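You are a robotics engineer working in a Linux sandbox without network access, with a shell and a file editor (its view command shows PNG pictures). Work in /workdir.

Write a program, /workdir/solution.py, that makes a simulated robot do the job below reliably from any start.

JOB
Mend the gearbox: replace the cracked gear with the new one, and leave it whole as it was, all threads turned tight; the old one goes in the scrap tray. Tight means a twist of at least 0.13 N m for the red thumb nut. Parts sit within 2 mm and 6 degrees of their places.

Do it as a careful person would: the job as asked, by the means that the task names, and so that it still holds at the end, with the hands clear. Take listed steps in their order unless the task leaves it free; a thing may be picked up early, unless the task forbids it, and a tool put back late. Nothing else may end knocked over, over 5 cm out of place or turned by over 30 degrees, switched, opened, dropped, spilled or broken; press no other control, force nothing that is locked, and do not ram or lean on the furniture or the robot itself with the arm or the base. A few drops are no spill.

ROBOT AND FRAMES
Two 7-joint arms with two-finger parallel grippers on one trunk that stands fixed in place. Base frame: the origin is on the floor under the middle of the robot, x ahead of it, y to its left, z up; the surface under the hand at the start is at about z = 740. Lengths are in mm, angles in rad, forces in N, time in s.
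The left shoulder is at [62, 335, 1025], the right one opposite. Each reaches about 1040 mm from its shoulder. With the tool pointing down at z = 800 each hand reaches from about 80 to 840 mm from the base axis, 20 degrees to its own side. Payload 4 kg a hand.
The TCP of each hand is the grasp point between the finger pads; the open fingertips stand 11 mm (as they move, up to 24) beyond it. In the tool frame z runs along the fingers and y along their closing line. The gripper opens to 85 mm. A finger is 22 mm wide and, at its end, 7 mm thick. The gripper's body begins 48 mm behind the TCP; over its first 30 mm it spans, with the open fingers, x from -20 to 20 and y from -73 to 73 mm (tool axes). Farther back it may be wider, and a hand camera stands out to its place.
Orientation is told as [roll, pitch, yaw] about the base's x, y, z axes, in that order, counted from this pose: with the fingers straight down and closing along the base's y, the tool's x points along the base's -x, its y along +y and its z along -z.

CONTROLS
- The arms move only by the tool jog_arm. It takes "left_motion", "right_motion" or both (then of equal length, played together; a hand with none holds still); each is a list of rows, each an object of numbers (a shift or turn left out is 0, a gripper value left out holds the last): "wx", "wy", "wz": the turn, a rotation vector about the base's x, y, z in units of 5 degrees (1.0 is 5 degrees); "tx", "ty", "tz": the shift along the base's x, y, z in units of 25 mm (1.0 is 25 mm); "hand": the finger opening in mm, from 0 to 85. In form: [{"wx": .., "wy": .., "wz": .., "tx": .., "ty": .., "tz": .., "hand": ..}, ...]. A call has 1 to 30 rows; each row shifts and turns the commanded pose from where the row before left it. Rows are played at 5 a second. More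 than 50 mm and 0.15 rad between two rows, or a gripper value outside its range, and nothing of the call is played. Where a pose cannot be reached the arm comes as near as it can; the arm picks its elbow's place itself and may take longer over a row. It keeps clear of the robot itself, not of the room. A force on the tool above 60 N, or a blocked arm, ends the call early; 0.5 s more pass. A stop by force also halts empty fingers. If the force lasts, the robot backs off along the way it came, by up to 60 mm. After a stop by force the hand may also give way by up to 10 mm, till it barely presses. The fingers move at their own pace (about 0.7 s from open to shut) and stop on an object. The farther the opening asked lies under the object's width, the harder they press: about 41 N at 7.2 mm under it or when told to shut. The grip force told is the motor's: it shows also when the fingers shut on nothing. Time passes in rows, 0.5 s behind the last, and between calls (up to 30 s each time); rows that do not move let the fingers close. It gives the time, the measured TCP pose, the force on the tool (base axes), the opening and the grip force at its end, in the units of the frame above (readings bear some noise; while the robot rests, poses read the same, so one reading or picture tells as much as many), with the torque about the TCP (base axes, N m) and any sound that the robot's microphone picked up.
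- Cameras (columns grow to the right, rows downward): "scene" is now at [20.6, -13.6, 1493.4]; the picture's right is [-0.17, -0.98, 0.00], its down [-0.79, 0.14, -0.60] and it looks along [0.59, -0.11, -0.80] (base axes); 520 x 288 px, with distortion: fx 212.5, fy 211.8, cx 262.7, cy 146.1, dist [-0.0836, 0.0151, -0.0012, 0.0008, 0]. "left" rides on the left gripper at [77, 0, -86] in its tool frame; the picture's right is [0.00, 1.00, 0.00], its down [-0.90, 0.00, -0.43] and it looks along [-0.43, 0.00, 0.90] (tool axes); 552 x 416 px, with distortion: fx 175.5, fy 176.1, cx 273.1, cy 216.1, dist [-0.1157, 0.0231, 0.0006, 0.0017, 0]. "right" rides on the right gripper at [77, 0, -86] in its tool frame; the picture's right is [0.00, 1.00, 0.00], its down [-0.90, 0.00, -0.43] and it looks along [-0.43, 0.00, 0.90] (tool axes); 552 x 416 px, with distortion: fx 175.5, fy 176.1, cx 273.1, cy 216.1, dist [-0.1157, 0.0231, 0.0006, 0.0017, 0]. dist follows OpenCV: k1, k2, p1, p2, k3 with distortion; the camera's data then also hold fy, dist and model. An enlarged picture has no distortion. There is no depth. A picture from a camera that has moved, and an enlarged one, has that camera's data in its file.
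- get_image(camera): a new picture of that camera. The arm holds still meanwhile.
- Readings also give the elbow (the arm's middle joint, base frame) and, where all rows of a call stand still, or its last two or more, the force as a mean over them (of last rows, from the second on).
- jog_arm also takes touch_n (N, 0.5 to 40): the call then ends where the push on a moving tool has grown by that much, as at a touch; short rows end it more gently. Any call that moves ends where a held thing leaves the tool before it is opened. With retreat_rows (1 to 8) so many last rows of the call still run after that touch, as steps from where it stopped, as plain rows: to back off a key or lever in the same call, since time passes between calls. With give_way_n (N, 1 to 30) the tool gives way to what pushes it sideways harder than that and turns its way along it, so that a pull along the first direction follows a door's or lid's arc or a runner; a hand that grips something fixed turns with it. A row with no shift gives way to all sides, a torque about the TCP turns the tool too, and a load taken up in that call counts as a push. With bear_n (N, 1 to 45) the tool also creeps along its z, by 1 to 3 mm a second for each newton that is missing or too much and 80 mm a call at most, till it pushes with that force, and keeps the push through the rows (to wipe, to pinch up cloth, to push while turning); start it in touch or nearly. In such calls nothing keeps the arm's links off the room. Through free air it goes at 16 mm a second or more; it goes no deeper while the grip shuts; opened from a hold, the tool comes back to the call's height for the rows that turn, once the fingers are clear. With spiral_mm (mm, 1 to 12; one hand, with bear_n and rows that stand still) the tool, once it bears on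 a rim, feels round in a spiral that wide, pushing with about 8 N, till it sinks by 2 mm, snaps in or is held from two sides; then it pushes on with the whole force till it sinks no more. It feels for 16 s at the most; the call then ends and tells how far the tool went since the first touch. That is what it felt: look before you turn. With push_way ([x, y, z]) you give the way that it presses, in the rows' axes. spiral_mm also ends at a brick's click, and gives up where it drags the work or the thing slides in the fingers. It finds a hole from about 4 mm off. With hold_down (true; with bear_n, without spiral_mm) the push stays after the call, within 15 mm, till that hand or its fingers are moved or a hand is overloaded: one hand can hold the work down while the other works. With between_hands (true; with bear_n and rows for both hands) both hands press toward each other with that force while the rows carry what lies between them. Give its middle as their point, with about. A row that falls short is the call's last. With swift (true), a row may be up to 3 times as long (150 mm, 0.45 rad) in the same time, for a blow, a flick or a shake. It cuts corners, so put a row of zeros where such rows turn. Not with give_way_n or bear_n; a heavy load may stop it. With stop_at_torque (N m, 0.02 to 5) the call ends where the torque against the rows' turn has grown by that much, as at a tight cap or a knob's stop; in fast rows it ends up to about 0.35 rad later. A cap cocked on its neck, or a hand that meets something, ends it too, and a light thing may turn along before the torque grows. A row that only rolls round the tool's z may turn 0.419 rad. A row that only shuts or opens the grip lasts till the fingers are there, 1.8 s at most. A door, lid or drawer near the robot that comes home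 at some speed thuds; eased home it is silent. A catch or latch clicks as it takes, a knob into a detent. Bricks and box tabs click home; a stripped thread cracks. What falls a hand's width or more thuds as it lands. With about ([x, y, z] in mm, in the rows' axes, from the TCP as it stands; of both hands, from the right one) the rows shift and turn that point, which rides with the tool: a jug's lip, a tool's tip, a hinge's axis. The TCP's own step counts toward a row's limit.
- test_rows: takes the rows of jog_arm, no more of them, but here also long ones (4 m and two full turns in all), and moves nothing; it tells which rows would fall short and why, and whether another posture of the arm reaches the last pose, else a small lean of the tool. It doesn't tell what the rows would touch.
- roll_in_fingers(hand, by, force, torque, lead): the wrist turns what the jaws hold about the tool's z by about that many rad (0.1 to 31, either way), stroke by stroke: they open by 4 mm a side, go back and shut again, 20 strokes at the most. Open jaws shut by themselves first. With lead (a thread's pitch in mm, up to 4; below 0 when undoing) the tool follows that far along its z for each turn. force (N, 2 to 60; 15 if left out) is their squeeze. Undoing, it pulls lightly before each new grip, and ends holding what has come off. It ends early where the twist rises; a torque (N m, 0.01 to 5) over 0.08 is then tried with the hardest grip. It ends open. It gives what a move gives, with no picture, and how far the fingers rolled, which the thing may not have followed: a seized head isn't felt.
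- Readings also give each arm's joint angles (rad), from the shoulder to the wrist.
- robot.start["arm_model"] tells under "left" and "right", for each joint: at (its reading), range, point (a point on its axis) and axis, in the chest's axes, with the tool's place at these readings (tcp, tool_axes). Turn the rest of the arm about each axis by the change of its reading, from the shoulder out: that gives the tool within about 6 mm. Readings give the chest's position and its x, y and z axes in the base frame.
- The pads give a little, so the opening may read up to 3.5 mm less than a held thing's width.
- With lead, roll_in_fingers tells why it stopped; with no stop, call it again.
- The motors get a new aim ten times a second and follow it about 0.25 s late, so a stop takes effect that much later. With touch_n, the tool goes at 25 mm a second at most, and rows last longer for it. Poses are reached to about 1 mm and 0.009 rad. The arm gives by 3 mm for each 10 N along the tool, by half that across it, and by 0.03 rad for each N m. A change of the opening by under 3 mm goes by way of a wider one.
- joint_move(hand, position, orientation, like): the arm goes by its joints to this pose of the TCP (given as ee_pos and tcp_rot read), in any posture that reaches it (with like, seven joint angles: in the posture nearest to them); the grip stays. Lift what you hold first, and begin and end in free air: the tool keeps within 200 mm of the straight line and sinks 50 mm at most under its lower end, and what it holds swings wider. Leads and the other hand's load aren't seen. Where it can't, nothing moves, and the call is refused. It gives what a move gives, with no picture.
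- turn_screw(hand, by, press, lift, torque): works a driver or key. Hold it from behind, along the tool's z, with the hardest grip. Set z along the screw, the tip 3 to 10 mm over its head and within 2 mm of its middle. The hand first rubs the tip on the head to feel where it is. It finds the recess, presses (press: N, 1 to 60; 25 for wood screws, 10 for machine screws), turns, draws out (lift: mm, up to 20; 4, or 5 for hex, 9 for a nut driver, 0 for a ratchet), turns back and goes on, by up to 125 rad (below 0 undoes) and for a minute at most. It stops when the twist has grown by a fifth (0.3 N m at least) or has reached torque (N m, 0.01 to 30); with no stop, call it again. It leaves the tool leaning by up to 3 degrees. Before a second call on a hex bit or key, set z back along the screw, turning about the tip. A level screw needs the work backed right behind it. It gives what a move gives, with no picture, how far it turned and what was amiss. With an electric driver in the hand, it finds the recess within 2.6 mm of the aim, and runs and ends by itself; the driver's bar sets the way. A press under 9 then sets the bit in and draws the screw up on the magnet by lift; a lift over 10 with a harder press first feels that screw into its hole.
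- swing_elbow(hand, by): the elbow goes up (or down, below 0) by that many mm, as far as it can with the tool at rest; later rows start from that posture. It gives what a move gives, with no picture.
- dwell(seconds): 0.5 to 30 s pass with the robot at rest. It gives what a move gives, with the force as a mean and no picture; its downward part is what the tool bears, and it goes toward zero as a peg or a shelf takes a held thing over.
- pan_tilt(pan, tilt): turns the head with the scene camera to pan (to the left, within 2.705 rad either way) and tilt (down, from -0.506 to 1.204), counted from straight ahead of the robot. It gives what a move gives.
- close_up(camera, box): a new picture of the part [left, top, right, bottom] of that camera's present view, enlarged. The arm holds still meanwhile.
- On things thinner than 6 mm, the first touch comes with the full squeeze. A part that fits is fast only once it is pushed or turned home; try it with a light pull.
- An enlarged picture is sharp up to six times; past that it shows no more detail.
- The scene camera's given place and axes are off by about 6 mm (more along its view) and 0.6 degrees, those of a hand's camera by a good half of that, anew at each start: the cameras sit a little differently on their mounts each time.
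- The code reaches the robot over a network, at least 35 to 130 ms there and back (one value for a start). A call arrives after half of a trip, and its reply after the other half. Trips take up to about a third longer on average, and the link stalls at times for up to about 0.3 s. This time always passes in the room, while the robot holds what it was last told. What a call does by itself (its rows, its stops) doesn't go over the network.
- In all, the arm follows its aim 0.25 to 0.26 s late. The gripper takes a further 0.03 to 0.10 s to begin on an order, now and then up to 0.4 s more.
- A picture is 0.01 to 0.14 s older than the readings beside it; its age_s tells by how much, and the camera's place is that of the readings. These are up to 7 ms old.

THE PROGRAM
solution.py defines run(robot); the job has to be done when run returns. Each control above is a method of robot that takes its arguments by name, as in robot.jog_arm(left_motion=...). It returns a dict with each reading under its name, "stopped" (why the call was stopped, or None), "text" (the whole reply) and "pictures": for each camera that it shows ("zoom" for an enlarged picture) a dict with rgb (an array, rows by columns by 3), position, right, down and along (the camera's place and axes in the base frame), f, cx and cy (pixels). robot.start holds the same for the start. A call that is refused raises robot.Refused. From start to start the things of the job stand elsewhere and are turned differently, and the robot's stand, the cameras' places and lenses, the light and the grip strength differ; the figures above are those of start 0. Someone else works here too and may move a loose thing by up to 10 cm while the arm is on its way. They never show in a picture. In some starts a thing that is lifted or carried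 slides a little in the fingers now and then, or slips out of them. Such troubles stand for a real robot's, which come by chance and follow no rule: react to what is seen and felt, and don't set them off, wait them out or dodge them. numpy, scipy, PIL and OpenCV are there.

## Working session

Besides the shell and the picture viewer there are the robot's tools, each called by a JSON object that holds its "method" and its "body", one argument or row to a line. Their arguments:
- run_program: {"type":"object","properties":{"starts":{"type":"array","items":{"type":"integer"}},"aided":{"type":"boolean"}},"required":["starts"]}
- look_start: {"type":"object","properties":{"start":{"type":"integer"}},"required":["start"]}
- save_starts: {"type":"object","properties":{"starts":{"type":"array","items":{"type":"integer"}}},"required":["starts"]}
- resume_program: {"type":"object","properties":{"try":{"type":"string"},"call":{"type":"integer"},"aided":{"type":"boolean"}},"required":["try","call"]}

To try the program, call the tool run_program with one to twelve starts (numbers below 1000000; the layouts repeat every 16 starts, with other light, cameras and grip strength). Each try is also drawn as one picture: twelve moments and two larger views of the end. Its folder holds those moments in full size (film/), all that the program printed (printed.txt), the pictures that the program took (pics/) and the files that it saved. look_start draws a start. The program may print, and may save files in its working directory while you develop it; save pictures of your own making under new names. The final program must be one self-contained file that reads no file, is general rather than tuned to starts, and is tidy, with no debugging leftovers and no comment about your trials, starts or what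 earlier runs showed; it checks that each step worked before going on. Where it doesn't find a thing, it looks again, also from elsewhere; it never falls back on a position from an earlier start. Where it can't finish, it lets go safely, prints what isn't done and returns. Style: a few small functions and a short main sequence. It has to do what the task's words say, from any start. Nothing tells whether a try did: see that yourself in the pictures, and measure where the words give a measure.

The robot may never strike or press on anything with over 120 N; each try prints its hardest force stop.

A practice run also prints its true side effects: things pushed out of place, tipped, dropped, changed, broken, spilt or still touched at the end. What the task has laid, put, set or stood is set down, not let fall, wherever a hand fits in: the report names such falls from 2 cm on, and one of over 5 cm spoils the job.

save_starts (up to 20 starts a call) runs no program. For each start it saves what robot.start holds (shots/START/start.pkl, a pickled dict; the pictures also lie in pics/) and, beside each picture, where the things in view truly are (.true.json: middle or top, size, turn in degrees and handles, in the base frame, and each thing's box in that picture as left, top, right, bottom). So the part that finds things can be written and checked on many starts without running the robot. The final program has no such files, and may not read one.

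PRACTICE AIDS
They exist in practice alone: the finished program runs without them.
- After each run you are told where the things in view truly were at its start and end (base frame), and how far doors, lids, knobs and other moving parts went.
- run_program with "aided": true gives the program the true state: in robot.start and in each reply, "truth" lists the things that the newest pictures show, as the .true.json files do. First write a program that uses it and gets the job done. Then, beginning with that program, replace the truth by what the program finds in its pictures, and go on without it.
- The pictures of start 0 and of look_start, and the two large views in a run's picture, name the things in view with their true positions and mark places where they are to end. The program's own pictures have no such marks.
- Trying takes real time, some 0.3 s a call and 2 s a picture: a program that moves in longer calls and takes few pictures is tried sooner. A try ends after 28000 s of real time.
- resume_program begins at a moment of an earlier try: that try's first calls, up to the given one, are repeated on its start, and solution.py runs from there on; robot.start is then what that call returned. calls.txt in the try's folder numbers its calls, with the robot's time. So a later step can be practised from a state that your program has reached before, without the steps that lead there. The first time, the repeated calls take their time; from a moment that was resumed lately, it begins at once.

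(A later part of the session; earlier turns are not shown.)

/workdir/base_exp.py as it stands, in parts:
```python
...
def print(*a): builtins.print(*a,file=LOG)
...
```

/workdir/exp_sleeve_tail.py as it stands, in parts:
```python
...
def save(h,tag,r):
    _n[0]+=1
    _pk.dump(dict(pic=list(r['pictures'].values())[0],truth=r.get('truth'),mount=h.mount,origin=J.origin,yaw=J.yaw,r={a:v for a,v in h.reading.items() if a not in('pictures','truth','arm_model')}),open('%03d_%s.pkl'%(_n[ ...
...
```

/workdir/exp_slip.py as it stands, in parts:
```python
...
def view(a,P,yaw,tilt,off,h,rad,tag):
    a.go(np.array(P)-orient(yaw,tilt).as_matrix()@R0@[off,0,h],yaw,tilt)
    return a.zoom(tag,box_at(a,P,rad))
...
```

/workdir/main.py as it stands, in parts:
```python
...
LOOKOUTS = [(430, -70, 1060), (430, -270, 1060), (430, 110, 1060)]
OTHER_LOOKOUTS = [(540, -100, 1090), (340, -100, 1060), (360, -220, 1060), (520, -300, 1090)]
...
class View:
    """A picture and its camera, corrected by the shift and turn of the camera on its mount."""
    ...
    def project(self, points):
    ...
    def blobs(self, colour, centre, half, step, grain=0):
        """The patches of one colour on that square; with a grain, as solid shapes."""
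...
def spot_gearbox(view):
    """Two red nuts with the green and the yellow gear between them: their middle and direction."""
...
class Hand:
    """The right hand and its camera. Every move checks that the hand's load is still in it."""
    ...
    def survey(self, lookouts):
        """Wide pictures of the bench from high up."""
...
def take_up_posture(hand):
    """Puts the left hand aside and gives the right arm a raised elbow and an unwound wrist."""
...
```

View /workdir/v62.png

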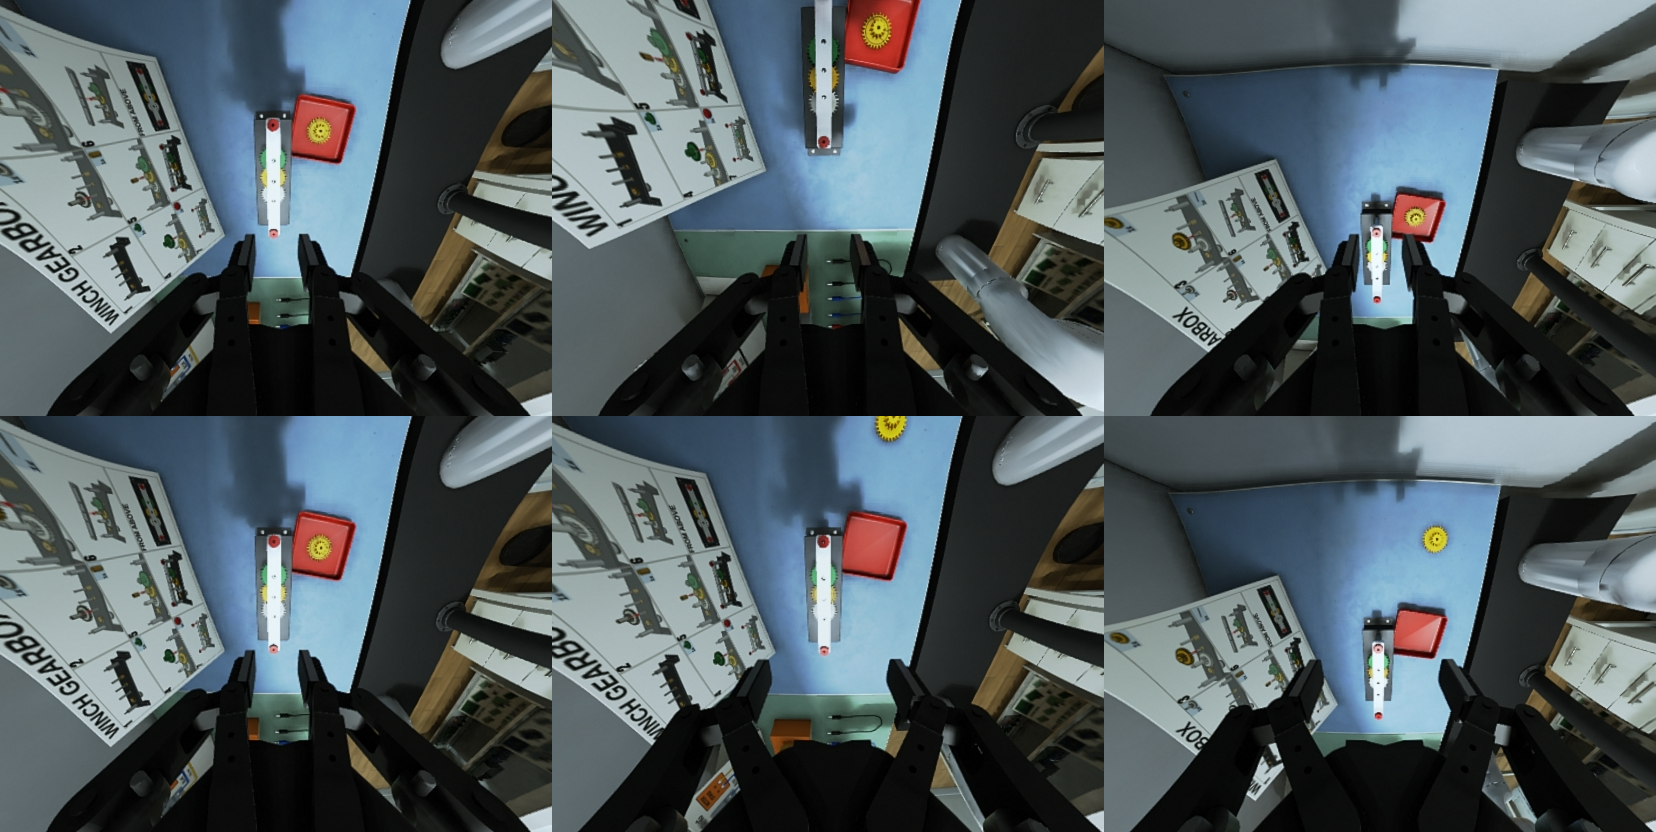

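```bash
cd /workdir && cat > t22.py <<'EOF'
import json,glob,sys,numpy as np,cv2
from PIL import Image
import main as M
def load(f):
    j=json.load(open(f[:-3]+'json')); j={k:(np.array(v) if isinstance(v,list) else v) for k,v in j.items()}
    j['rgb']=np.array(Image.open(f).convert('RGB')); return M.View(j,np.zeros(6))
if __name__=='__main__':
  for f in sorted(glob.glob('runs/034_start62/pics/*right.png'))+sorted(glob.glob('runs/031_start62/pics/*right.png'))[1:4]:
    v=load(f); print(f,M.spot_gearbox(v))
    for c,h in(('green',63),('yellow',53),('red',98)):
        print('  ',c,[(b.centre[:2].round().tolist(),round(b.length)) for b in v.blobs(c,M.BENCH+h*M.UP,480,1.5) if abs(b.centre[0]-434)<50 and abs(b.centre[1]+60)<140])
EOF
python3 t22.py
cat > t23.py <<'EOF'
from t22 import *
from multiprocessing import Pool
def one(d):
    out=[]
    for f in sorted(glob.glob(d+'/pics/0[0-3]*right.png')):
        v=load(f)
        if abs(v.origin[2]-1148)<40 and not f.endswith('000_right.png'):
            r=M.spot_gearbox(v); out.append(None if r is None else r[0][:2].round().astype(int).tolist())
    return d,out
with Pool(4) as p:
    for d,o in p.map(one,sorted(glob.glob('runs/0*'))):
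        if o: print(d,o)
EOF
python3 t23.py
```

```text
runs/034_start62/pics/495_right.png None
   green [([451.0, -104.0], 36), ([413.0, -102.0], 33)]
   yellow [([451.0, -64.0], 33), ([412.0, -66.0], 28)]
   red [([432.0, 43.0], 10), ([432.0, -161.0], 18)]
runs/034_start62/pics/497_right.png None
   green [([451.0, -98.0], 42), ([413.0, -98.0], 42)]
   yellow [([452.0, -60.0], 40), ([412.0, -62.0], 39)]
   red [([432.0, 43.0], 17)]
runs/034_start62/pics/499_right.png None
   green [([451.0, -109.0], 38), ([412.0, -108.0], 36)]
   yellow [([452.0, -67.0], 28), ([410.0, -68.0], 28)]
   red [([431.0, 37.0], 24)]
runs/034_start62/pics/501_right.png None
   green [([451.0, -104.0], 39), ([413.0, -104.0], 33)]
   yellow [([451.0, -66.0], 30), ([411.0, -66.0], 27)]
   red [([432.0, 42.0], 10), ([432.0, -161.0], 18)]
runs/031_start62/pics/008_right.png (array([431.85621815, -61.18204171, 838.        ]), array([-0.0011951 ,  0.99999929,  0.        ]))
   green [([451.0, -102.0], 33), ([413.0, -104.0], 39)]
   yellow [([452.0, -66.0], 21), ([413.0, -65.0], 22)]
   red [([432.0, 40.0], 18), ([432.0, -162.0], 20)]
runs/031_start62/pics/010_right.png None
   green [([452.0, -109.0], 36), ([412.0, -108.0], 39)]
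   yellow [([454.0, -69.0], 27), ([411.0, -68.0], 24)]
   red [([432.0, 38.0], 26)]
runs/031_start62/pics/013_right.png None
   green [([451.0, -98.0], 42), ([413.0, -98.0], 44)]
   yellow [([452.0, -61.0], 38), ([412.0, -62.0], 38)]
   red [([432.0, 43.0], 18)]
runs/031_start60 [None, [587, -55], None]
runs/031_start61 [[485, -64], [673, -186], None]
runs/031_start62 [[432, -61], None, None]
runs/031_start63 [[484, -61], [485, -58], None]
runs/031_start64 [[582, -61], [582, -60], None]
runs/031_start65 [[488, -116], [488, -112], None]
runs/031_start66 [[484, -60], [484, -59], None]
runs/031_start67 [[483, -59], [484, -59], None]
runs/031_start68 [[486, -113], [487, -113], None]
runs/031_start69 [[592, -59], None, None]
runs/031_start70 [[548, -59], [550, -50], None]
runs/031_start71 [[487, -61], [489, -57], None]
```

```bash
cd /workdir && ls runs | cut -c1-3 | sort | uniq -c | tr '\n' ' '; echo; ls runs/*/*find_gearbox-survey.pkl 2>/dev/null | wc -l; ls runs/*/001_*survey.pkl 2>/dev/null | cut -d/ -f2 | tr '\n' ' '; df -h . | tail -1; nproc
cat > t24.py <<'EOF'
from t22 import *
from PIL import ImageDraw
v=load(sorted(glob.glob('runs/031_start61/pics/*right.png'))[2]); m,a=M.spot_gearbox(v); print(m,a)
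im=Image.fromarray(v.picture['rgb']).resize((1104,832),Image.LANCZOS); d=ImageDraw.Draw(im)
for t in(-102,102):
    u=v.project(m+t*a)*2; d.ellipse([u[0]-14,u[1]-14,u[0]+14,u[1]+14],outline='magenta',width=2)
w=load('runs/034_start62/pics/495_right.png')
W=Image.new('RGB',(1104+400,832)); W.paste(im,(0,0)); W.paste(Image.fromarray(w.picture['rgb']).crop((240,105,306,243)).resize((400,832),Image.LANCZOS),(1104,0)); W.save('fp61.png')
EOF
python3 t24.py
```

```text
      1 002       1 003       1 004       1 005       1 006       3 007       4 008       3 009       2 010      12 011       4 012       1 013       1 014       1 015      12 016       6 017       1 018       1 019       1 020       4 021       8 022       6 023       4 024      12 025      12 026       1 027       8 028      12 029      10 030      12 031       1 032       1 033       1 034       1 035       1 036       1 037       1 038 
286
007_start0 007_start2 007_start9 008_start0 008_start2 008_start5 008_start9 009_start0 009_start2 009_start9 011_start1 011_start10 011_start11 011_start12 011_start13 011_start14 011_start15 011_start3 011_start4 011_start6 011_start7 011_start8 012_start16 012_start20 012_start22 012_start27 016_start32 016_start33 016_start34 016_start35 016_start36 016_start37 016_start38 016_start39 016_start40 016_start41 016_start42 016_start43 021_start44 021_start45 021_start46 021_start47 022_start0 022_start1 022_start11 022_start14 022_start2 022_start4 022_start7 022_start8 023_start0 023_start1 023_start11 023_start14 023_start4 023_start7 024_start0 024_start11 024_start4 024_start7 025_start48 025_start49 025_start50 025_start51 025_start52 025_start53 025_start54 025_start55 025_start56 025_start57 025_start58 025_start59 026_start10 026_start12 026_start13 026_start15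 026_start2 026_start20 026_start27 026_start3 026_start5 026_start6 026_start8 026_start9 028_start0 028_start1 028_start11 028_start12 028_start2 028_start3 028_start4 028_start8 029_start0 029_start1 029_start11 029_start12 029_start2 029_start3 029_start4 029_start5 029_start6 029_start7 029_start8 029_start9 030_start0 030_start1 030_start11 030_start3 030_start4 030_start5 030_start6 030_start7 030_start8 030_start9 /dev/vda        252G  6.0G   76G   8% /
2
[ 672.96875    -186.41635338  838.        ] [ 0.1030745  -0.99467364  0.        ]
```

View /workdir/fp61.png

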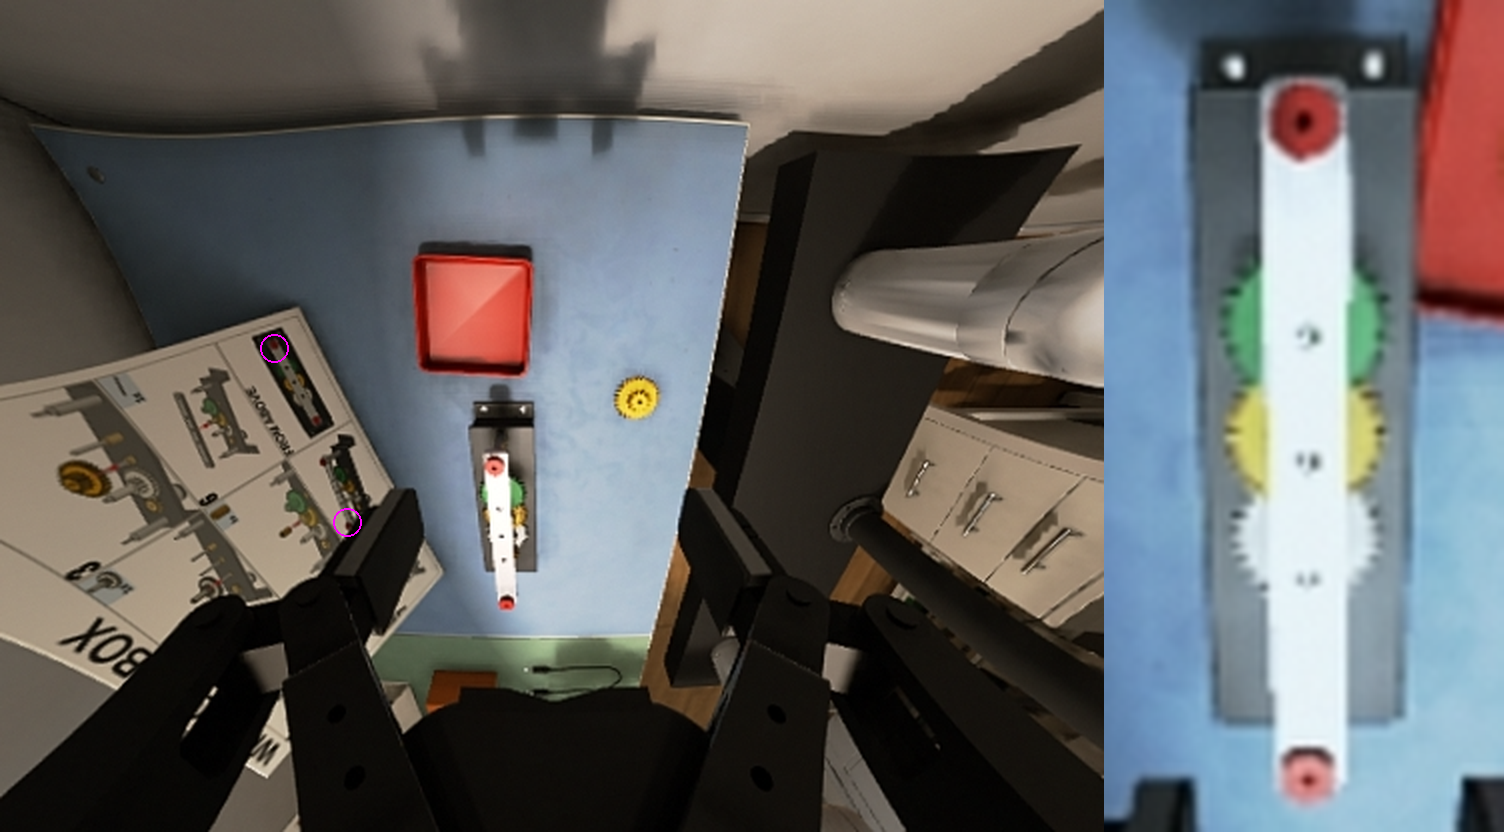

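```bash
cd /workdir && cat > survey_tail.py <<'EOF'


def run(robot):
    import pickle
    hand = Hand(robot)
    take_up_posture(hand)
    pickle.dump([view.picture for view in hand.survey(LOOKOUTS + OTHER_LOOKOUTS)], open('survey.pkl', 'wb'))
    raise SystemExit('survey only')
EOF
cat main.py survey_tail.py > solution.py; ls shots/0 shots/0/pics; python3 -c "
import json,glob
for s in range(16):
    for f in glob.glob(f'shots/{s}/pics/*scene*.true.json'):
        t=json.load(open(f)); t=t if isinstance(t,list) else list(t.values())[0]
        print(s,[x for x in t if 'bar' in str(x.get('name'))] if s==0 else [(x['name'],x.get('middle')) for x in t if x['name'] in('bridge bar','gearbox leaflet')])
"
```

```text
shots/0:
pics
start.pkl

shots/0/pics:
000_left.json
000_left.png
000_left.true.json
000_right.json
000_right.png
000_right.true.json
000_scene.json
000_scene.png
000_scene.true.jsonTraceback (most recent call last):
  File "<string>", line 6, in <module>
    print(s,[x for x in t if 'bar' in str(x.get('name'))] if s==0 else [(x['name'],x.get('middle')) for x in t if x['name'] in('bridge bar','gearbox leaflet')])
                        ^
TypeError: 'float' object is not iterable
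```

{"method": "run_program", "body": {
  "starts": [1600,1601,1602,1603,1604,1605,1606,1607,1608,1609,1610,1611]
}}

```text
start 1600: the program crashed; ended at 27 s after 18 calls; force stops 0; side effects: none; picture: runs/039_start1600/film.png
truly, at the start (base frame, mm): white gear middle [584.0, -26.0, 799.0], turned -90.0 degrees; new gear middle [476.0, -207.0, 749.0], turned 113.0 degrees; green gear middle [584.0, -103.0, 808.0], turned -90.0 degrees; bridge bar middle [584.0, -60.0, 826.0], turned -90.0 degrees; red thumb nut middle [584.0, 42.0, 836.0], turned -90.0 degrees; red thumb nut middle [584.0, -162.0, 836.0], turned -90.0 degrees; cracked gear middle [584.0, -64.0, 794.0], turned -90.0 degrees; scrap tray top [609.0, -295.0, 744.0], turned -94.0 degrees; motor pinion middle [584.0, 12.0, 781.0], turned to 0.0 degrees (shut 0.0, open 360.0); scrap tray middle [609.0, -295.0, 754.0], turned -94.0 degrees; black plug middle [550.0, 367.0, 745.0], turned -90.0 degrees; black lead middle [442.0, 412.0, 743.0]
truly, at the end (base frame, mm): white gear middle [584.0, -26.0, 799.0], turned -90.0 degrees; new gear middle [476.0, -207.0, 749.0], turned 113.0 degrees; green gear middle [584.0, -103.0, 808.0], turned -90.0 degrees; bridge bar middle [584.0, -60.0, 826.0], turned -90.0 degrees; red thumb nut middle [584.0, 42.0, 836.0], turned -90.0 degrees; red thumb nut middle [584.0, -162.0, 836.0], turned -90.0 degrees; cracked gear middle [584.0, -64.0, 794.0], turned -90.0 degrees; scrap tray top [609.0, -295.0, 744.0], turned -94.0 degrees; scrap tray middle [609.0, -295.0, 754.0], turned -94.0 degrees; black lead middle [442.0, 412.0, 743.0]; blue lead middle [442.0, 572.0, 743.0]; black plug middle [550.0, 457.0, 745.0], turned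 -90.0 degrees; black plug middle [550.0, 367.0, 745.0], turned -90.0 degrees; blue plug middle [550.0, 527.0, 745.0], turned -90.0 degrees; motor pinion middle [584.0, 12.0, 781.0], turned to 0.0 degrees (shut 0.0, open 360.0)
truly, parts that move: motor pinion turns from 0 (shut) to 360 (open) degrees: 0 at the start, 0 to 0 on the way, 0 at the end
survey only

start 1601: the program crashed; ended at 29 s after 18 calls; force stops 0; side effects: none; picture: runs/039_start1601/film.png
truly, at the start (base frame, mm): white gear middle [484.0, -76.0, 799.0], turned -90.0 degrees; new gear middle [351.0, -194.0, 749.0], turned 71.0 degrees; green gear middle [484.0, -153.0, 808.0], turned -90.0 degrees; bridge bar middle [484.0, -110.0, 826.0], turned -90.0 degrees; red thumb nut middle [484.0, -8.0, 836.0], turned -90.0 degrees; red thumb nut middle [484.0, -212.0, 836.0], turned -90.0 degrees; cracked gear middle [484.0, -114.0, 794.0], turned -90.0 degrees; scrap tray top [433.0, -376.0, 744.0], turned -65.0 degrees; scrap tray middle [433.0, -376.0, 754.0], turned -65.0 degrees; motor pinion middle [484.0, -38.0, 781.0], turned to 0.0 degrees (shut 0.0, open 360.0)
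truly, at the end (base frame, mm): white gear middle [484.0, -76.0, 799.0], turned -90.0 degrees; new gear middle [351.0, -194.0, 749.0], turned 71.0 degrees; green gear middle [484.0, -153.0, 808.0], turned -90.0 degrees; bridge bar middle [484.0, -110.0, 826.0], turned -90.0 degrees; red thumb nut middle [484.0, -8.0, 836.0], turned -90.0 degrees; red thumb nut middle [484.0, -212.0, 836.0], turned -90.0 degrees; cracked gear middle [484.0, -114.0, 794.0], turned -90.0 degrees; scrap tray top [433.0, -376.0, 744.0], turned -65.0 degrees; scrap tray middle [433.0, -376.0, 754.0], turned -65.0 degrees; black plug middle [450.0, 407.0, 745.0], turned -90.0 degrees; black lead middle [342.0, 362.0, 743.0]; blue plug middle [450.0, 477.0, 745.0], turned -90.0 degrees; blue lead middle [342.0, 522.0, 743.0]; black plug middle [450.0, 317.0, 745.0], turned -90.0 degrees; motor stand middle [599.0, 397.0, 806.0], turned -90.0 degrees; motor pinion middle [484.0, -38.0, 781.0], turned to 0.0 degrees (shut 0.0, open 360.0)
truly, parts that move: motor pinion turns from 0 (shut) to 360 (open) degrees: 0 at the start, 0 to 0 on the way, 0 at the end
survey only

start 1602: the program crashed; ended at 35 s after 18 calls; force stops 0; side effects: none; picture: runs/039_start1602/film.png
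truly, at the start (base frame, mm): white gear middle [484.0, -26.0, 799.0], turned -90.0 degrees; new gear middle [363.0, -300.0, 749.0], turned 60.0 degrees; green gear middle [484.0, -102.0, 808.0], turned -90.0 degrees; bridge bar middle [484.0, -60.0, 826.0], turned -90.0 degrees; red thumb nut middle [484.0, 42.0, 836.0], turned -90.0 degrees; red thumb nut middle [484.0, -162.0, 836.0], turned -90.0 degrees; cracked gear middle [484.0, -64.0, 794.0], turned -90.0 degrees; scrap tray top [509.0, -295.0, 744.0], turned -94.0 degrees; motor pinion middle [484.0, 12.0, 781.0], turned to 0.0 degrees (shut 0.0, open 360.0); gearbox leaflet middle [638.0, 68.0, 873.0], turned -89.0 degrees; scrap tray middle [509.0, -295.0, 754.0], turned -94.0 degrees
truly, at the end (base frame, mm): white gear middle [484.0, -26.0, 799.0], turned -90.0 degrees; new gear middle [363.0, -300.0, 749.0], turned 60.0 degrees; green gear middle [484.0, -102.0, 808.0], turned -90.0 degrees; bridge bar middle [484.0, -60.0, 826.0], turned -90.0 degrees; red thumb nut middle [484.0, 42.0, 836.0], turned -90.0 degrees; red thumb nut middle [484.0, -162.0, 836.0], turned -90.0 degrees; cracked gear middle [484.0, -64.0, 794.0], turned -90.0 degrees; scrap tray top [509.0, -295.0, 744.0], turned -94.0 degrees; scrap tray middle [509.0, -295.0, 754.0], turned -94.0 degrees; black lead middle [341.0, 412.0, 743.0]; black plug middle [450.0, 457.0, 745.0], turned -90.0 degrees; black plug middle [450.0, 367.0, 745.0], turned -90.0 degrees; blue plug middle [450.0, 527.0, 745.0], turned -90.0 degrees; motor stand middle [599.0, 447.0, 806.0], turned -90.0 degrees; blue lead middle [342.0, 572.0, 743.0]; blue plug middle [450.0, 617.0, 745.0], turned -90.0 degrees
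truly, parts that move: motor pinion turns from 0 (shut) to 360 (open) degrees: 0 at the start, 0 to 0 on the way, 0 at the end
survey only

start 1603: the program crashed; ended at 28 s after 18 calls; force stops 0; side effects: none; picture: runs/039_start1603/film.png
truly, at the start (base frame, mm): white gear middle [484.0, -26.0, 799.0], turned -90.0 degrees; new gear middle [408.0, -56.0, 749.0], turned -11.0 degrees; green gear middle [484.0, -102.0, 808.0], turned -90.0 degrees; bridge bar middle [484.0, -60.0, 826.0], turned -90.0 degrees; red thumb nut middle [484.0, 42.0, 836.0], turned -90.0 degrees; red thumb nut middle [484.0, -162.0, 836.0], turned -90.0 degrees; cracked gear middle [484.0, -64.0, 794.0], turned -90.0 degrees; scrap tray top [323.0, -337.0, 744.0], turned -56.0 degrees; motor pinion middle [484.0, 12.0, 781.0], turned to 0.0 degrees (shut 0.0, open 360.0); scrap tray middle [323.0, -337.0, 754.0], turned -56.0 degrees
truly, at the end (base frame, mm): white gear middle [484.0, -26.0, 799.0], turned -90.0 degrees; new gear middle [408.0, -56.0, 749.0], turned -11.0 degrees; green gear middle [484.0, -102.0, 808.0], turned -90.0 degrees; bridge bar middle [484.0, -60.0, 826.0], turned -90.0 degrees; red thumb nut middle [484.0, 42.0, 836.0], turned -90.0 degrees; red thumb nut middle [484.0, -162.0, 836.0], turned -90.0 degrees; cracked gear middle [484.0, -64.0, 794.0], turned -90.0 degrees; scrap tray top [323.0, -337.0, 744.0], turned -56.0 degrees; gearbox leaflet middle [765.0, -172.0, 873.0], turned -87.0 degrees; black lead middle [341.0, 412.0, 743.0]; black plug middle [450.0, 457.0, 745.0], turned -90.0 degrees; black plug middle [450.0, 367.0, 745.0], turned -90.0 degrees; blue plug middle [450.0, 527.0, 745.0], turned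 -90.0 degrees; scrap tray middle [323.0, -337.0, 754.0], turned -56.0 degrees; motor stand middle [599.0, 447.0, 806.0], turned -90.0 degrees; blue lead middle [342.0, 572.0, 743.0]
truly, parts that move: motor pinion turns from 0 (shut) to 360 (open) degrees: 0 at the start, 0 to 0 on the way, 0 at the end
survey only

start 1604: the program crashed; ended at 27 s after 18 calls; force stops 0; side effects: none; picture: runs/039_start1604/film.png
truly, at the start (base frame, mm): white gear middle [484.0, -76.0, 799.0], turned -90.0 degrees; new gear middle [286.0, -353.0, 749.0], turned -80.0 degrees; green gear middle [484.0, -152.0, 808.0], turned -90.0 degrees; bridge bar middle [484.0, -110.0, 826.0], turned -90.0 degrees; red thumb nut middle [484.0, -8.0, 836.0], turned -90.0 degrees; red thumb nut middle [484.0, -212.0, 836.0], turned -90.0 degrees; cracked gear middle [484.0, -114.0, 794.0], turned -90.0 degrees; scrap tray top [359.0, -188.0, 744.0], turned -53.0 degrees; motor pinion middle [484.0, -38.0, 781.0], turned to 0.0 degrees (shut 0.0, open 360.0); gearbox leaflet middle [665.0, -182.0, 873.0], turned -88.0 degrees; scrap tray middle [359.0, -188.0, 754.0], turned -53.0 degrees; black plug middle [450.0, 317.0, 745.0], turned -90.0 degrees
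truly, at the end (base frame, mm): white gear middle [484.0, -76.0, 799.0], turned -90.0 degrees; new gear middle [286.0, -353.0, 749.0], turned -80.0 degrees; green gear middle [484.0, -152.0, 808.0], turned -90.0 degrees; bridge bar middle [484.0, -110.0, 826.0], turned -90.0 degrees; red thumb nut middle [484.0, -8.0, 836.0], turned -90.0 degrees; red thumb nut middle [484.0, -212.0, 836.0], turned -90.0 degrees; cracked gear middle [484.0, -114.0, 794.0], turned -90.0 degrees; scrap tray top [359.0, -188.0, 744.0], turned -53.0 degrees; gearbox leaflet middle [665.0, -182.0, 873.0], turned -88.0 degrees; black plug middle [450.0, 407.0, 745.0], turned -90.0 degrees; black lead middle [341.0, 362.0, 743.0]; blue plug middle [450.0, 477.0, 745.0], turned -90.0 degrees; scrap tray middle [359.0, -188.0, 754.0], turned -53.0 degrees; blue lead middle [342.0, 522.0, 743.0]; black plug middle [450.0, 317.0, 745.0], turned -90.0 degrees; motor pinion middle [484.0, -38.0, 781.0], turned to 0.0 degrees (shut 0.0, open 360.0)
truly, parts that move: motor pinion turns from 0 (shut) to 360 (open) degrees: 0 at the start, 0 to 0 on the way, 0 at the end
survey only

start 1605: the program crashed; ended at 37 s after 18 calls; force stops 0; side effects: none; picture: runs/039_start1605/film.png
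truly, at the start (base frame, mm): white gear middle [584.0, -26.0, 799.0], turned -90.0 degrees; new gear middle [460.0, -314.0, 749.0], turned 75.0 degrees; green gear middle [584.0, -102.0, 808.0], turned -90.0 degrees; bridge bar middle [584.0, -60.0, 826.0], turned -90.0 degrees; red thumb nut middle [584.0, 42.0, 836.0], turned -90.0 degrees; red thumb nut middle [584.0, -162.0, 836.0], turned -90.0 degrees; cracked gear middle [584.0, -64.0, 794.0], turned -90.0 degrees; scrap tray top [584.0, -267.0, 744.0], turned -165.0 degrees; motor pinion middle [584.0, 12.0, 781.0], turned to 0.0 degrees (shut 0.0, open 360.0); scrap tray middle [584.0, -267.0, 754.0], turned -165.0 degrees; black plug middle [550.0, 367.0, 745.0], turned -90.0 degrees
truly, at the end (base frame, mm): white gear middle [584.0, -26.0, 799.0], turned -90.0 degrees; new gear middle [460.0, -314.0, 749.0], turned 75.0 degrees; green gear middle [584.0, -102.0, 808.0], turned -90.0 degrees; bridge bar middle [584.0, -60.0, 826.0], turned -90.0 degrees; red thumb nut middle [584.0, 42.0, 836.0], turned -90.0 degrees; red thumb nut middle [584.0, -162.0, 836.0], turned -90.0 degrees; cracked gear middle [584.0, -64.0, 794.0], turned -90.0 degrees; scrap tray top [584.0, -267.0, 744.0], turned -165.0 degrees; scrap tray middle [584.0, -267.0, 754.0], turned -165.0 degrees; black lead middle [441.0, 412.0, 743.0]; black plug middle [550.0, 457.0, 745.0], turned -90.0 degrees; blue lead middle [442.0, 572.0, 743.0]; black plug middle [550.0, 367.0, 745.0], turned -90.0 degrees; blue plug middle [550.0, 527.0, 745.0], turned -90.0 degrees; motor pinion middle [584.0, 12.0, 781.0], turned to 0.0 degrees (shut 0.0, open 360.0)
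truly, parts that move: motor pinion turns from 0 (shut) to 360 (open) degrees: 0 at the start, 0 to 0 on the way, 0 at the end
survey only

start 1606: the program crashed; ended at 28 s after 18 calls; force stops 0; side effects: none; picture: runs/039_start1606/film.png
truly, at the start (base frame, mm): white gear middle [534.0, -26.0, 799.0], turned -90.0 degrees; new gear middle [506.0, -279.0, 749.0], turned 77.0 degrees; green gear middle [534.0, -102.0, 808.0], turned -90.0 degrees; bridge bar middle [534.0, -60.0, 826.0], turned -90.0 degrees; red thumb nut middle [534.0, 42.0, 836.0], turned -90.0 degrees; red thumb nut middle [534.0, -162.0, 836.0], turned -90.0 degrees; cracked gear middle [534.0, -64.0, 794.0], turned -90.0 degrees; scrap tray top [385.0, -234.0, 744.0], turned -7.0 degrees; motor pinion middle [534.0, 12.0, 781.0], turned to 0.0 degrees (shut 0.0, open 360.0); scrap tray middle [385.0, -234.0, 754.0], turned -7.0 degrees; black plug middle [500.0, 367.0, 745.0], turned -90.0 degrees; gearbox leaflet middle [842.0, -128.0, 873.0], turned -90.0 degrees
truly, at the end (base frame, mm): white gear middle [534.0, -26.0, 799.0], turned -90.0 degrees; new gear middle [506.0, -279.0, 749.0], turned 77.0 degrees; green gear middle [534.0, -102.0, 808.0], turned -90.0 degrees; bridge bar middle [534.0, -60.0, 826.0], turned -90.0 degrees; red thumb nut middle [534.0, 42.0, 836.0], turned -90.0 degrees; red thumb nut middle [534.0, -162.0, 836.0], turned -90.0 degrees; cracked gear middle [534.0, -64.0, 794.0], turned -90.0 degrees; scrap tray top [385.0, -234.0, 744.0], turned -7.0 degrees; scrap tray middle [385.0, -234.0, 754.0], turned -7.0 degrees; black lead middle [391.0, 412.0, 743.0]; black plug middle [500.0, 457.0, 745.0], turned -90.0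 degrees; black plug middle [500.0, 367.0, 745.0], turned -90.0 degrees; blue plug middle [500.0, 527.0, 745.0], turned -90.0 degrees; blue lead middle [392.0, 572.0, 743.0]; motor stand middle [649.0, 447.0, 806.0], turned -90.0 degrees; motor pinion middle [534.0, 12.0, 781.0], turned to 0.0 degrees (shut 0.0, open 360.0)
truly, parts that move: motor pinion turns from 0 (shut) to 360 (open) degrees: 0 at the start, 0 to 0 on the way, 0 at the end
survey only

start 1607: the program crashed; ended at 35 s after 18 calls; force stops 0; side effects: none; picture: runs/039_start1607/film.png
truly, at the start (base frame, mm): white gear middle [484.0, -26.0, 799.0], turned -90.0 degrees; new gear middle [442.0, -345.0, 749.0], turned -67.0 degrees; green gear middle [484.0, -102.0, 808.0], turned -90.0 degrees; bridge bar middle [484.0, -60.0, 826.0], turned -90.0 degrees; red thumb nut middle [484.0, 42.0, 836.0], turned -90.0 degrees; red thumb nut middle [484.0, -162.0, 836.0], turned -90.0 degrees; cracked gear middle [484.0, -64.0, 794.0], turned -90.0 degrees; scrap tray top [379.0, -123.0, 744.0], turned -160.0 degrees; motor pinion middle [484.0, 12.0, 781.0], turned to 0.0 degrees (shut 0.0, open 360.0); gearbox leaflet middle [702.0, 42.0, 873.0], turned -91.0 degrees; scrap tray middle [379.0, -123.0, 754.0], turned -160.0 degrees; black plug middle [450.0, 367.0, 745.0], turned -90.0 degrees
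truly, at the end (base frame, mm): white gear middle [484.0, -26.0, 799.0], turned -90.0 degrees; new gear middle [442.0, -345.0, 749.0], turned -67.0 degrees; green gear middle [484.0, -102.0, 808.0], turned -90.0 degrees; bridge bar middle [484.0, -60.0, 826.0], turned -90.0 degrees; red thumb nut middle [484.0, 42.0, 836.0], turned -90.0 degrees; red thumb nut middle [484.0, -162.0, 836.0], turned -90.0 degrees; cracked gear middle [484.0, -64.0, 794.0], turned -90.0 degrees; scrap tray top [379.0, -123.0, 744.0], turned -160.0 degrees; black lead middle [341.0, 412.0, 743.0]; black plug middle [450.0, 457.0, 745.0], turned -90.0 degrees; black plug middle [450.0, 367.0, 745.0], turned -90.0 degrees; blue plug middle [450.0, 527.0, 745.0], turned -90.0 degrees; motor stand middle [599.0, 447.0, 806.0], turned -90.0 degrees; blue lead middle [342.0, 572.0, 743.0]; scrap tray middle [379.0, -123.0, 754.0], turned -160.0 degrees; blue plug middle [450.0, 617.0, 745.0], turned -90.0 degrees
truly, parts that move: motor pinion turns from 0 (shut) to 360 (open) degrees: 0 at the start, 0 to 0 on the way, 0 at the end
survey only

start 1608: the program crashed; ended at 27 s after 18 calls; force stops 0; side effects: none; picture: runs/039_start1608/film.png
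truly, at the start (base frame, mm): white gear middle [434.0, -76.0, 799.0], turned -90.0 degrees; new gear middle [370.0, -380.0, 749.0], turned -151.0 degrees; green gear middle [434.0, -153.0, 808.0], turned -90.0 degrees; bridge bar middle [434.0, -110.0, 826.0], turned -90.0 degrees; red thumb nut middle [434.0, -8.0, 836.0], turned -90.0 degrees; red thumb nut middle [434.0, -212.0, 836.0], turned -90.0 degrees; cracked gear middle [434.0, -114.0, 794.0], turned -90.0 degrees; scrap tray top [291.0, -192.0, 744.0], turned -117.0 degrees; motor pinion middle [434.0, -38.0, 781.0], turned to 0.0 degrees (shut 0.0, open 360.0); scrap tray middle [291.0, -192.0, 754.0], turned -117.0 degrees; black plug middle [400.0, 317.0, 745.0], turned -90.0 degrees; gearbox leaflet middle [725.0, -153.0, 873.0], turned -95.0 degrees; black lead middle [292.0, 362.0, 743.0]
truly, at the end (base frame, mm): white gear middle [434.0, -76.0, 799.0], turned -90.0 degrees; new gear middle [370.0, -380.0, 749.0], turned -151.0 degrees; green gear middle [434.0, -153.0, 808.0], turned -90.0 degrees; bridge bar middle [434.0, -110.0, 826.0], turned -90.0 degrees; red thumb nut middle [434.0, -8.0, 836.0], turned -90.0 degrees; red thumb nut middle [434.0, -212.0, 836.0], turned -90.0 degrees; cracked gear middle [434.0, -114.0, 794.0], turned -90.0 degrees; scrap tray top [291.0, -192.0, 744.0], turned -117.0 degrees; gearbox leaflet middle [725.0, -153.0, 873.0], turned -95.0 degrees; black plug middle [400.0, 407.0, 745.0], turned -90.0 degrees; motor stand middle [549.0, 397.0, 806.0], turned -90.0 degrees; blue plug middle [400.0, 477.0, 745.0], turned -90.0 degrees; black plug middle [400.0, 317.0, 745.0], turned -90.0 degrees; black lead middle [292.0, 362.0, 743.0]; blue lead middle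 [292.0, 522.0, 743.0]; blue plug middle [400.0, 567.0, 745.0], turned -90.0 degrees
truly, parts that move: motor pinion turns from 0 (shut) to 360 (open) degrees: 0 at the start, 0 to 0 on the way, 0 at the end
survey only

start 1609: the program crashed; ended at 34 s after 18 calls; force stops 0; side effects: none; picture: runs/039_start1609/film.png
truly, at the start (base frame, mm): white gear middle [484.0, -26.0, 799.0], turned -90.0 degrees; new gear middle [313.0, -275.0, 749.0], turned 164.0 degrees; green gear middle [484.0, -103.0, 808.0], turned -90.0 degrees; bridge bar middle [484.0, -60.0, 826.0], turned -90.0 degrees; red thumb nut middle [484.0, 42.0, 836.0], turned -90.0 degrees; red thumb nut middle [484.0, -162.0, 836.0], turned -90.0 degrees; cracked gear middle [484.0, -64.0, 794.0], turned -90.0 degrees; scrap tray top [483.0, -282.0, 744.0], turned -85.0 degrees; motor pinion middle [484.0, 12.0, 781.0], turned to 0.0 degrees (shut 0.0, open 360.0); scrap tray middle [483.0, -282.0, 754.0], turned -85.0 degrees; gearbox leaflet middle [707.0, -141.0, 873.0], turned -80.0 degrees; black plug middle [450.0, 367.0, 745.0], turned -90.0 degrees; black lead middle [342.0, 412.0, 743.0]
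truly, at the end (base frame, mm): white gear middle [484.0, -26.0, 799.0], turned -90.0 degrees; new gear middle [313.0, -275.0, 749.0], turned 164.0 degrees; green gear middle [484.0, -103.0, 808.0], turned -90.0 degrees; bridge bar middle [484.0, -60.0, 826.0], turned -90.0 degrees; red thumb nut middle [484.0, 42.0, 836.0], turned -90.0 degrees; red thumb nut middle [484.0, -162.0, 836.0], turned -90.0 degrees; cracked gear middle [484.0, -64.0, 794.0], turned -90.0 degrees; scrap tray top [483.0, -282.0, 744.0], turned -85.0 degrees; scrap tray middle [483.0, -282.0, 754.0], turned -85.0 degrees; gearbox leaflet middle [707.0, -141.0, 873.0], turned -80.0 degrees; black lead middle [342.0, 412.0, 743.0]; black plug middle [450.0, 457.0, 745.0], turned -90.0 degrees; black plug middle [450.0, 367.0, 745.0], turned -90.0 degrees; blue plug middle [450.0, 527.0, 745.0], turned -90.0 degrees; motor stand middle [599.0, 447.0, 806.0], turned -90.0 degrees; blue lead middle [342.0, 572.0, 743.0]
truly, parts that move: motor pinion turns from 0 (shut) to 360 (open) degrees: 0 at the start, 0 to 0 on the way, 0 at the end
survey only

start 1610: the program crashed; ended at 27 s after 18 calls; force stops 0; side effects: none; picture: runs/039_start1610/film.png
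truly, at the start (base frame, mm): white gear middle [534.0, -76.0, 799.0], turned -90.0 degrees; new gear middle [508.0, -370.0, 749.0], turned -103.0 degrees; green gear middle [534.0, -152.0, 808.0], turned -90.0 degrees; bridge bar middle [534.0, -110.0, 826.0], turned -90.0 degrees; red thumb nut middle [534.0, -8.0, 836.0], turned -90.0 degrees; red thumb nut middle [534.0, -212.0, 836.0], turned -90.0 degrees; cracked gear middle [534.0, -114.0, 794.0], turned -90.0 degrees; scrap tray top [354.0, -212.0, 744.0], turned -91.0 degrees; motor pinion middle [534.0, -38.0, 781.0], turned to 0.0 degrees (shut 0.0, open 360.0); scrap tray middle [354.0, -212.0, 754.0], turned -91.0 degrees; black plug middle [500.0, 317.0, 745.0], turned -90.0 degrees; black lead middle [391.0, 362.0, 743.0]; gearbox leaflet middle [783.0, -90.0, 873.0], turned -111.0 degrees
truly, at the end (base frame, mm): white gear middle [534.0, -76.0, 799.0], turned -90.0 degrees; new gear middle [508.0, -370.0, 749.0], turned -103.0 degrees; green gear middle [534.0, -152.0, 808.0], turned -90.0 degrees; bridge bar middle [534.0, -110.0, 826.0], turned -90.0 degrees; red thumb nut middle [534.0, -8.0, 836.0], turned -90.0 degrees; red thumb nut middle [534.0, -212.0, 836.0], turned -90.0 degrees; cracked gear middle [534.0, -114.0, 794.0], turned -90.0 degrees; scrap tray top [354.0, -212.0, 744.0], turned -91.0 degrees; black lead middle [391.0, 362.0, 743.0]; scrap tray middle [354.0, -212.0, 754.0], turned -91.0 degrees; blue lead middle [392.0, 522.0, 743.0]; black plug middle [500.0, 407.0, 745.0], turned -90.0 degrees; blue plug middle [500.0, 477.0, 745.0], turned -90.0 degrees; motor pinion middle [534.0, -38.0, 781.0], turned to 0.0 degrees (shut 0.0, open 360.0); black plug middle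 [500.0, 317.0, 745.0], turned -90.0 degrees; blue plug middle [500.0, 567.0, 745.0], turned -90.0 degrees
truly, parts that move: motor pinion turns from 0 (shut) to 360 (open) degrees: 0 at the start, 0 to 0 on the way, 0 at the end
survey only

start 1611: the program crashed; ended at 26 s after 18 calls; force stops 0; side effects: none; picture: runs/039_start1611/film.png
truly, at the start (base frame, mm): white gear middle [434.0, -26.0, 799.0], turned -90.0 degrees; new gear middle [273.0, -76.0, 749.0], turned -135.0 degrees; green gear middle [434.0, -103.0, 808.0], turned -90.0 degrees; bridge bar middle [434.0, -60.0, 826.0], turned -90.0 degrees; red thumb nut middle [434.0, 42.0, 836.0], turned -90.0 degrees; red thumb nut middle [434.0, -162.0, 836.0], turned -90.0 degrees; cracked gear middle [434.0, -64.0, 794.0], turned -90.0 degrees; scrap tray top [383.0, -305.0, 744.0], turned 44.0 degrees; motor pinion middle [434.0, 12.0, 781.0], turned to 0.0 degrees (shut 0.0, open 360.0); gearbox leaflet middle [634.0, 22.0, 873.0], turned -91.0 degrees; scrap tray middle [383.0, -305.0, 754.0], turned 44.0 degrees; black plug middle [400.0, 367.0, 745.0], turned -90.0 degrees; motor stand middle [549.0, 447.0, 806.0], turned -90.0 degrees
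truly, at the end (base frame, mm): white gear middle [434.0, -26.0, 799.0], turned -90.0 degrees; new gear middle [273.0, -76.0, 749.0], turned -135.0 degrees; green gear middle [434.0, -103.0, 808.0], turned -90.0 degrees; bridge bar middle [434.0, -60.0, 826.0], turned -90.0 degrees; red thumb nut middle [434.0, 42.0, 836.0], turned -90.0 degrees; red thumb nut middle [434.0, -162.0, 836.0], turned -90.0 degrees; cracked gear middle [434.0, -64.0, 794.0], turned -90.0 degrees; scrap tray top [383.0, -305.0, 744.0], turned 44.0 degrees; scrap tray middle [383.0, -305.0, 754.0], turned 44.0 degrees; black plug middle [400.0, 457.0, 745.0], turned -90.0 degrees; black plug middle [400.0, 367.0, 745.0], turned -90.0 degrees; motor stand middle [549.0, 447.0, 806.0], turned -90.0 degrees; black lead middle [292.0, 412.0, 743.0]; blue plug middle [400.0, 527.0, 745.0], turned -90.0 degrees; blue lead middle [292.0, 572.0, 743.0]; blue plug middle [400.0, 617.0, 745.0], turned -90.0 degrees
truly, parts that move: motor pinion turns from 0 (shut) to 360 (open) degrees: 0 at the start, 0 to 0 on the way, 0 at the end
survey only
```

```bash
cd /workdir && cp main.py solution.py && cat > ds.py <<'EOF'
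from t22 import *
import pickle,re
TRUE={0:(584,-60),1:(484,-110),2:(484,-60),3:(484,-60),4:(484,-110),5:(584,-60),6:(534,-60),7:(484,-60),8:(434,-110),9:(484,-60),10:(534,-110),11:(434,-60),12:(584,-60),13:(484,-60),14:(434,-60),15:(484,-60)}
def sets():
    out={}
    for d in sorted(glob.glob('runs/0*')):
        s=int(d.split('start')[1]); pics=[]
        if glob.glob(d+'/survey.pkl'): pics=pickle.load(open(d+'/survey.pkl','rb'))
        elif d[5:8]=='031': pics=[load(f).picture for f in sorted(glob.glob(d+'/pics/*right.png'))[1:4]]
        elif d[5:8]=='034': pics=[load(f).picture for f in sorted(glob.glob(d+'/pics/*right.png'))[:0:-1]]; s+=16000
        else: pics=[pickle.load(open(f,'rb'))['pic'] for f in sorted(glob.glob(d+'/00[123]_*survey.pkl'))]
        if len(pics)>=3: out[s]=pics
    return out
if __name__=='__main__':
    S=sets(); pickle.dump(S,open('surveys.pkl','wb')); print(len(S))
    for s,p in S.items():
        r=[M.spot_gearbox(M.View(x,np.zeros(6))) for x in p]
        print(s,''.join('-' if x is None else 'o' if np.hypot(*(x[0][:2]-TRUE[s%16]))<25 and x[1][1]>0.9 else 'X' for x in r),end='; ')
EOF
python3 ds.py
```

```text
73
0 oo-; 2 oo-; 5 oo-; 9 oo-; 16 oo-; 20 oo-; 22 oo-; 27 oo-; 32 oo-; 33 oo-; 34 oo-; 35 oo-; 36 oo-; 37 oo-; 38 oo-; 39 oo-; 40 ---; 41 oo-; 42 oo-; 43 o--; 44 oo-; 45 oo-; 46 o--; 47 oo-; 1 oo-; 11 oo-; 14 oo-; 4 oo-; 7 oo-; 8 oo-; 48 oX-; 49 oo-; 50 oo-; 51 oo-; 52 oo-; 53 ---; 54 oo-; 55 oo-; 56 oo-; 57 oo-; 58 oo-; 59 oo-; 10 oo-; 12 oo-; 13 oo-; 15 oo-; 3 oo-; 6 oo-; 60 -o-; 61 oX-; 62 o--; 63 oo-; 64 oo-; 65 oo-; 66 oo-; 67 oo-; 68 oo-; 69 o--; 70 oo-; 71 oo-; 16062 ---; 1600 oo--o-o; 1601 oo-oooo; 1602 oo-oooo; 1603 oo-oooo; 1604 oo-oooo; 1605 oo-oo--; 1606 oo-oo-o; 1607 oo-oooo; 1608 oo-oooo; 1609 oo-oooo; 1610 oo-o--o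; 1611 oo-oooo; 
```

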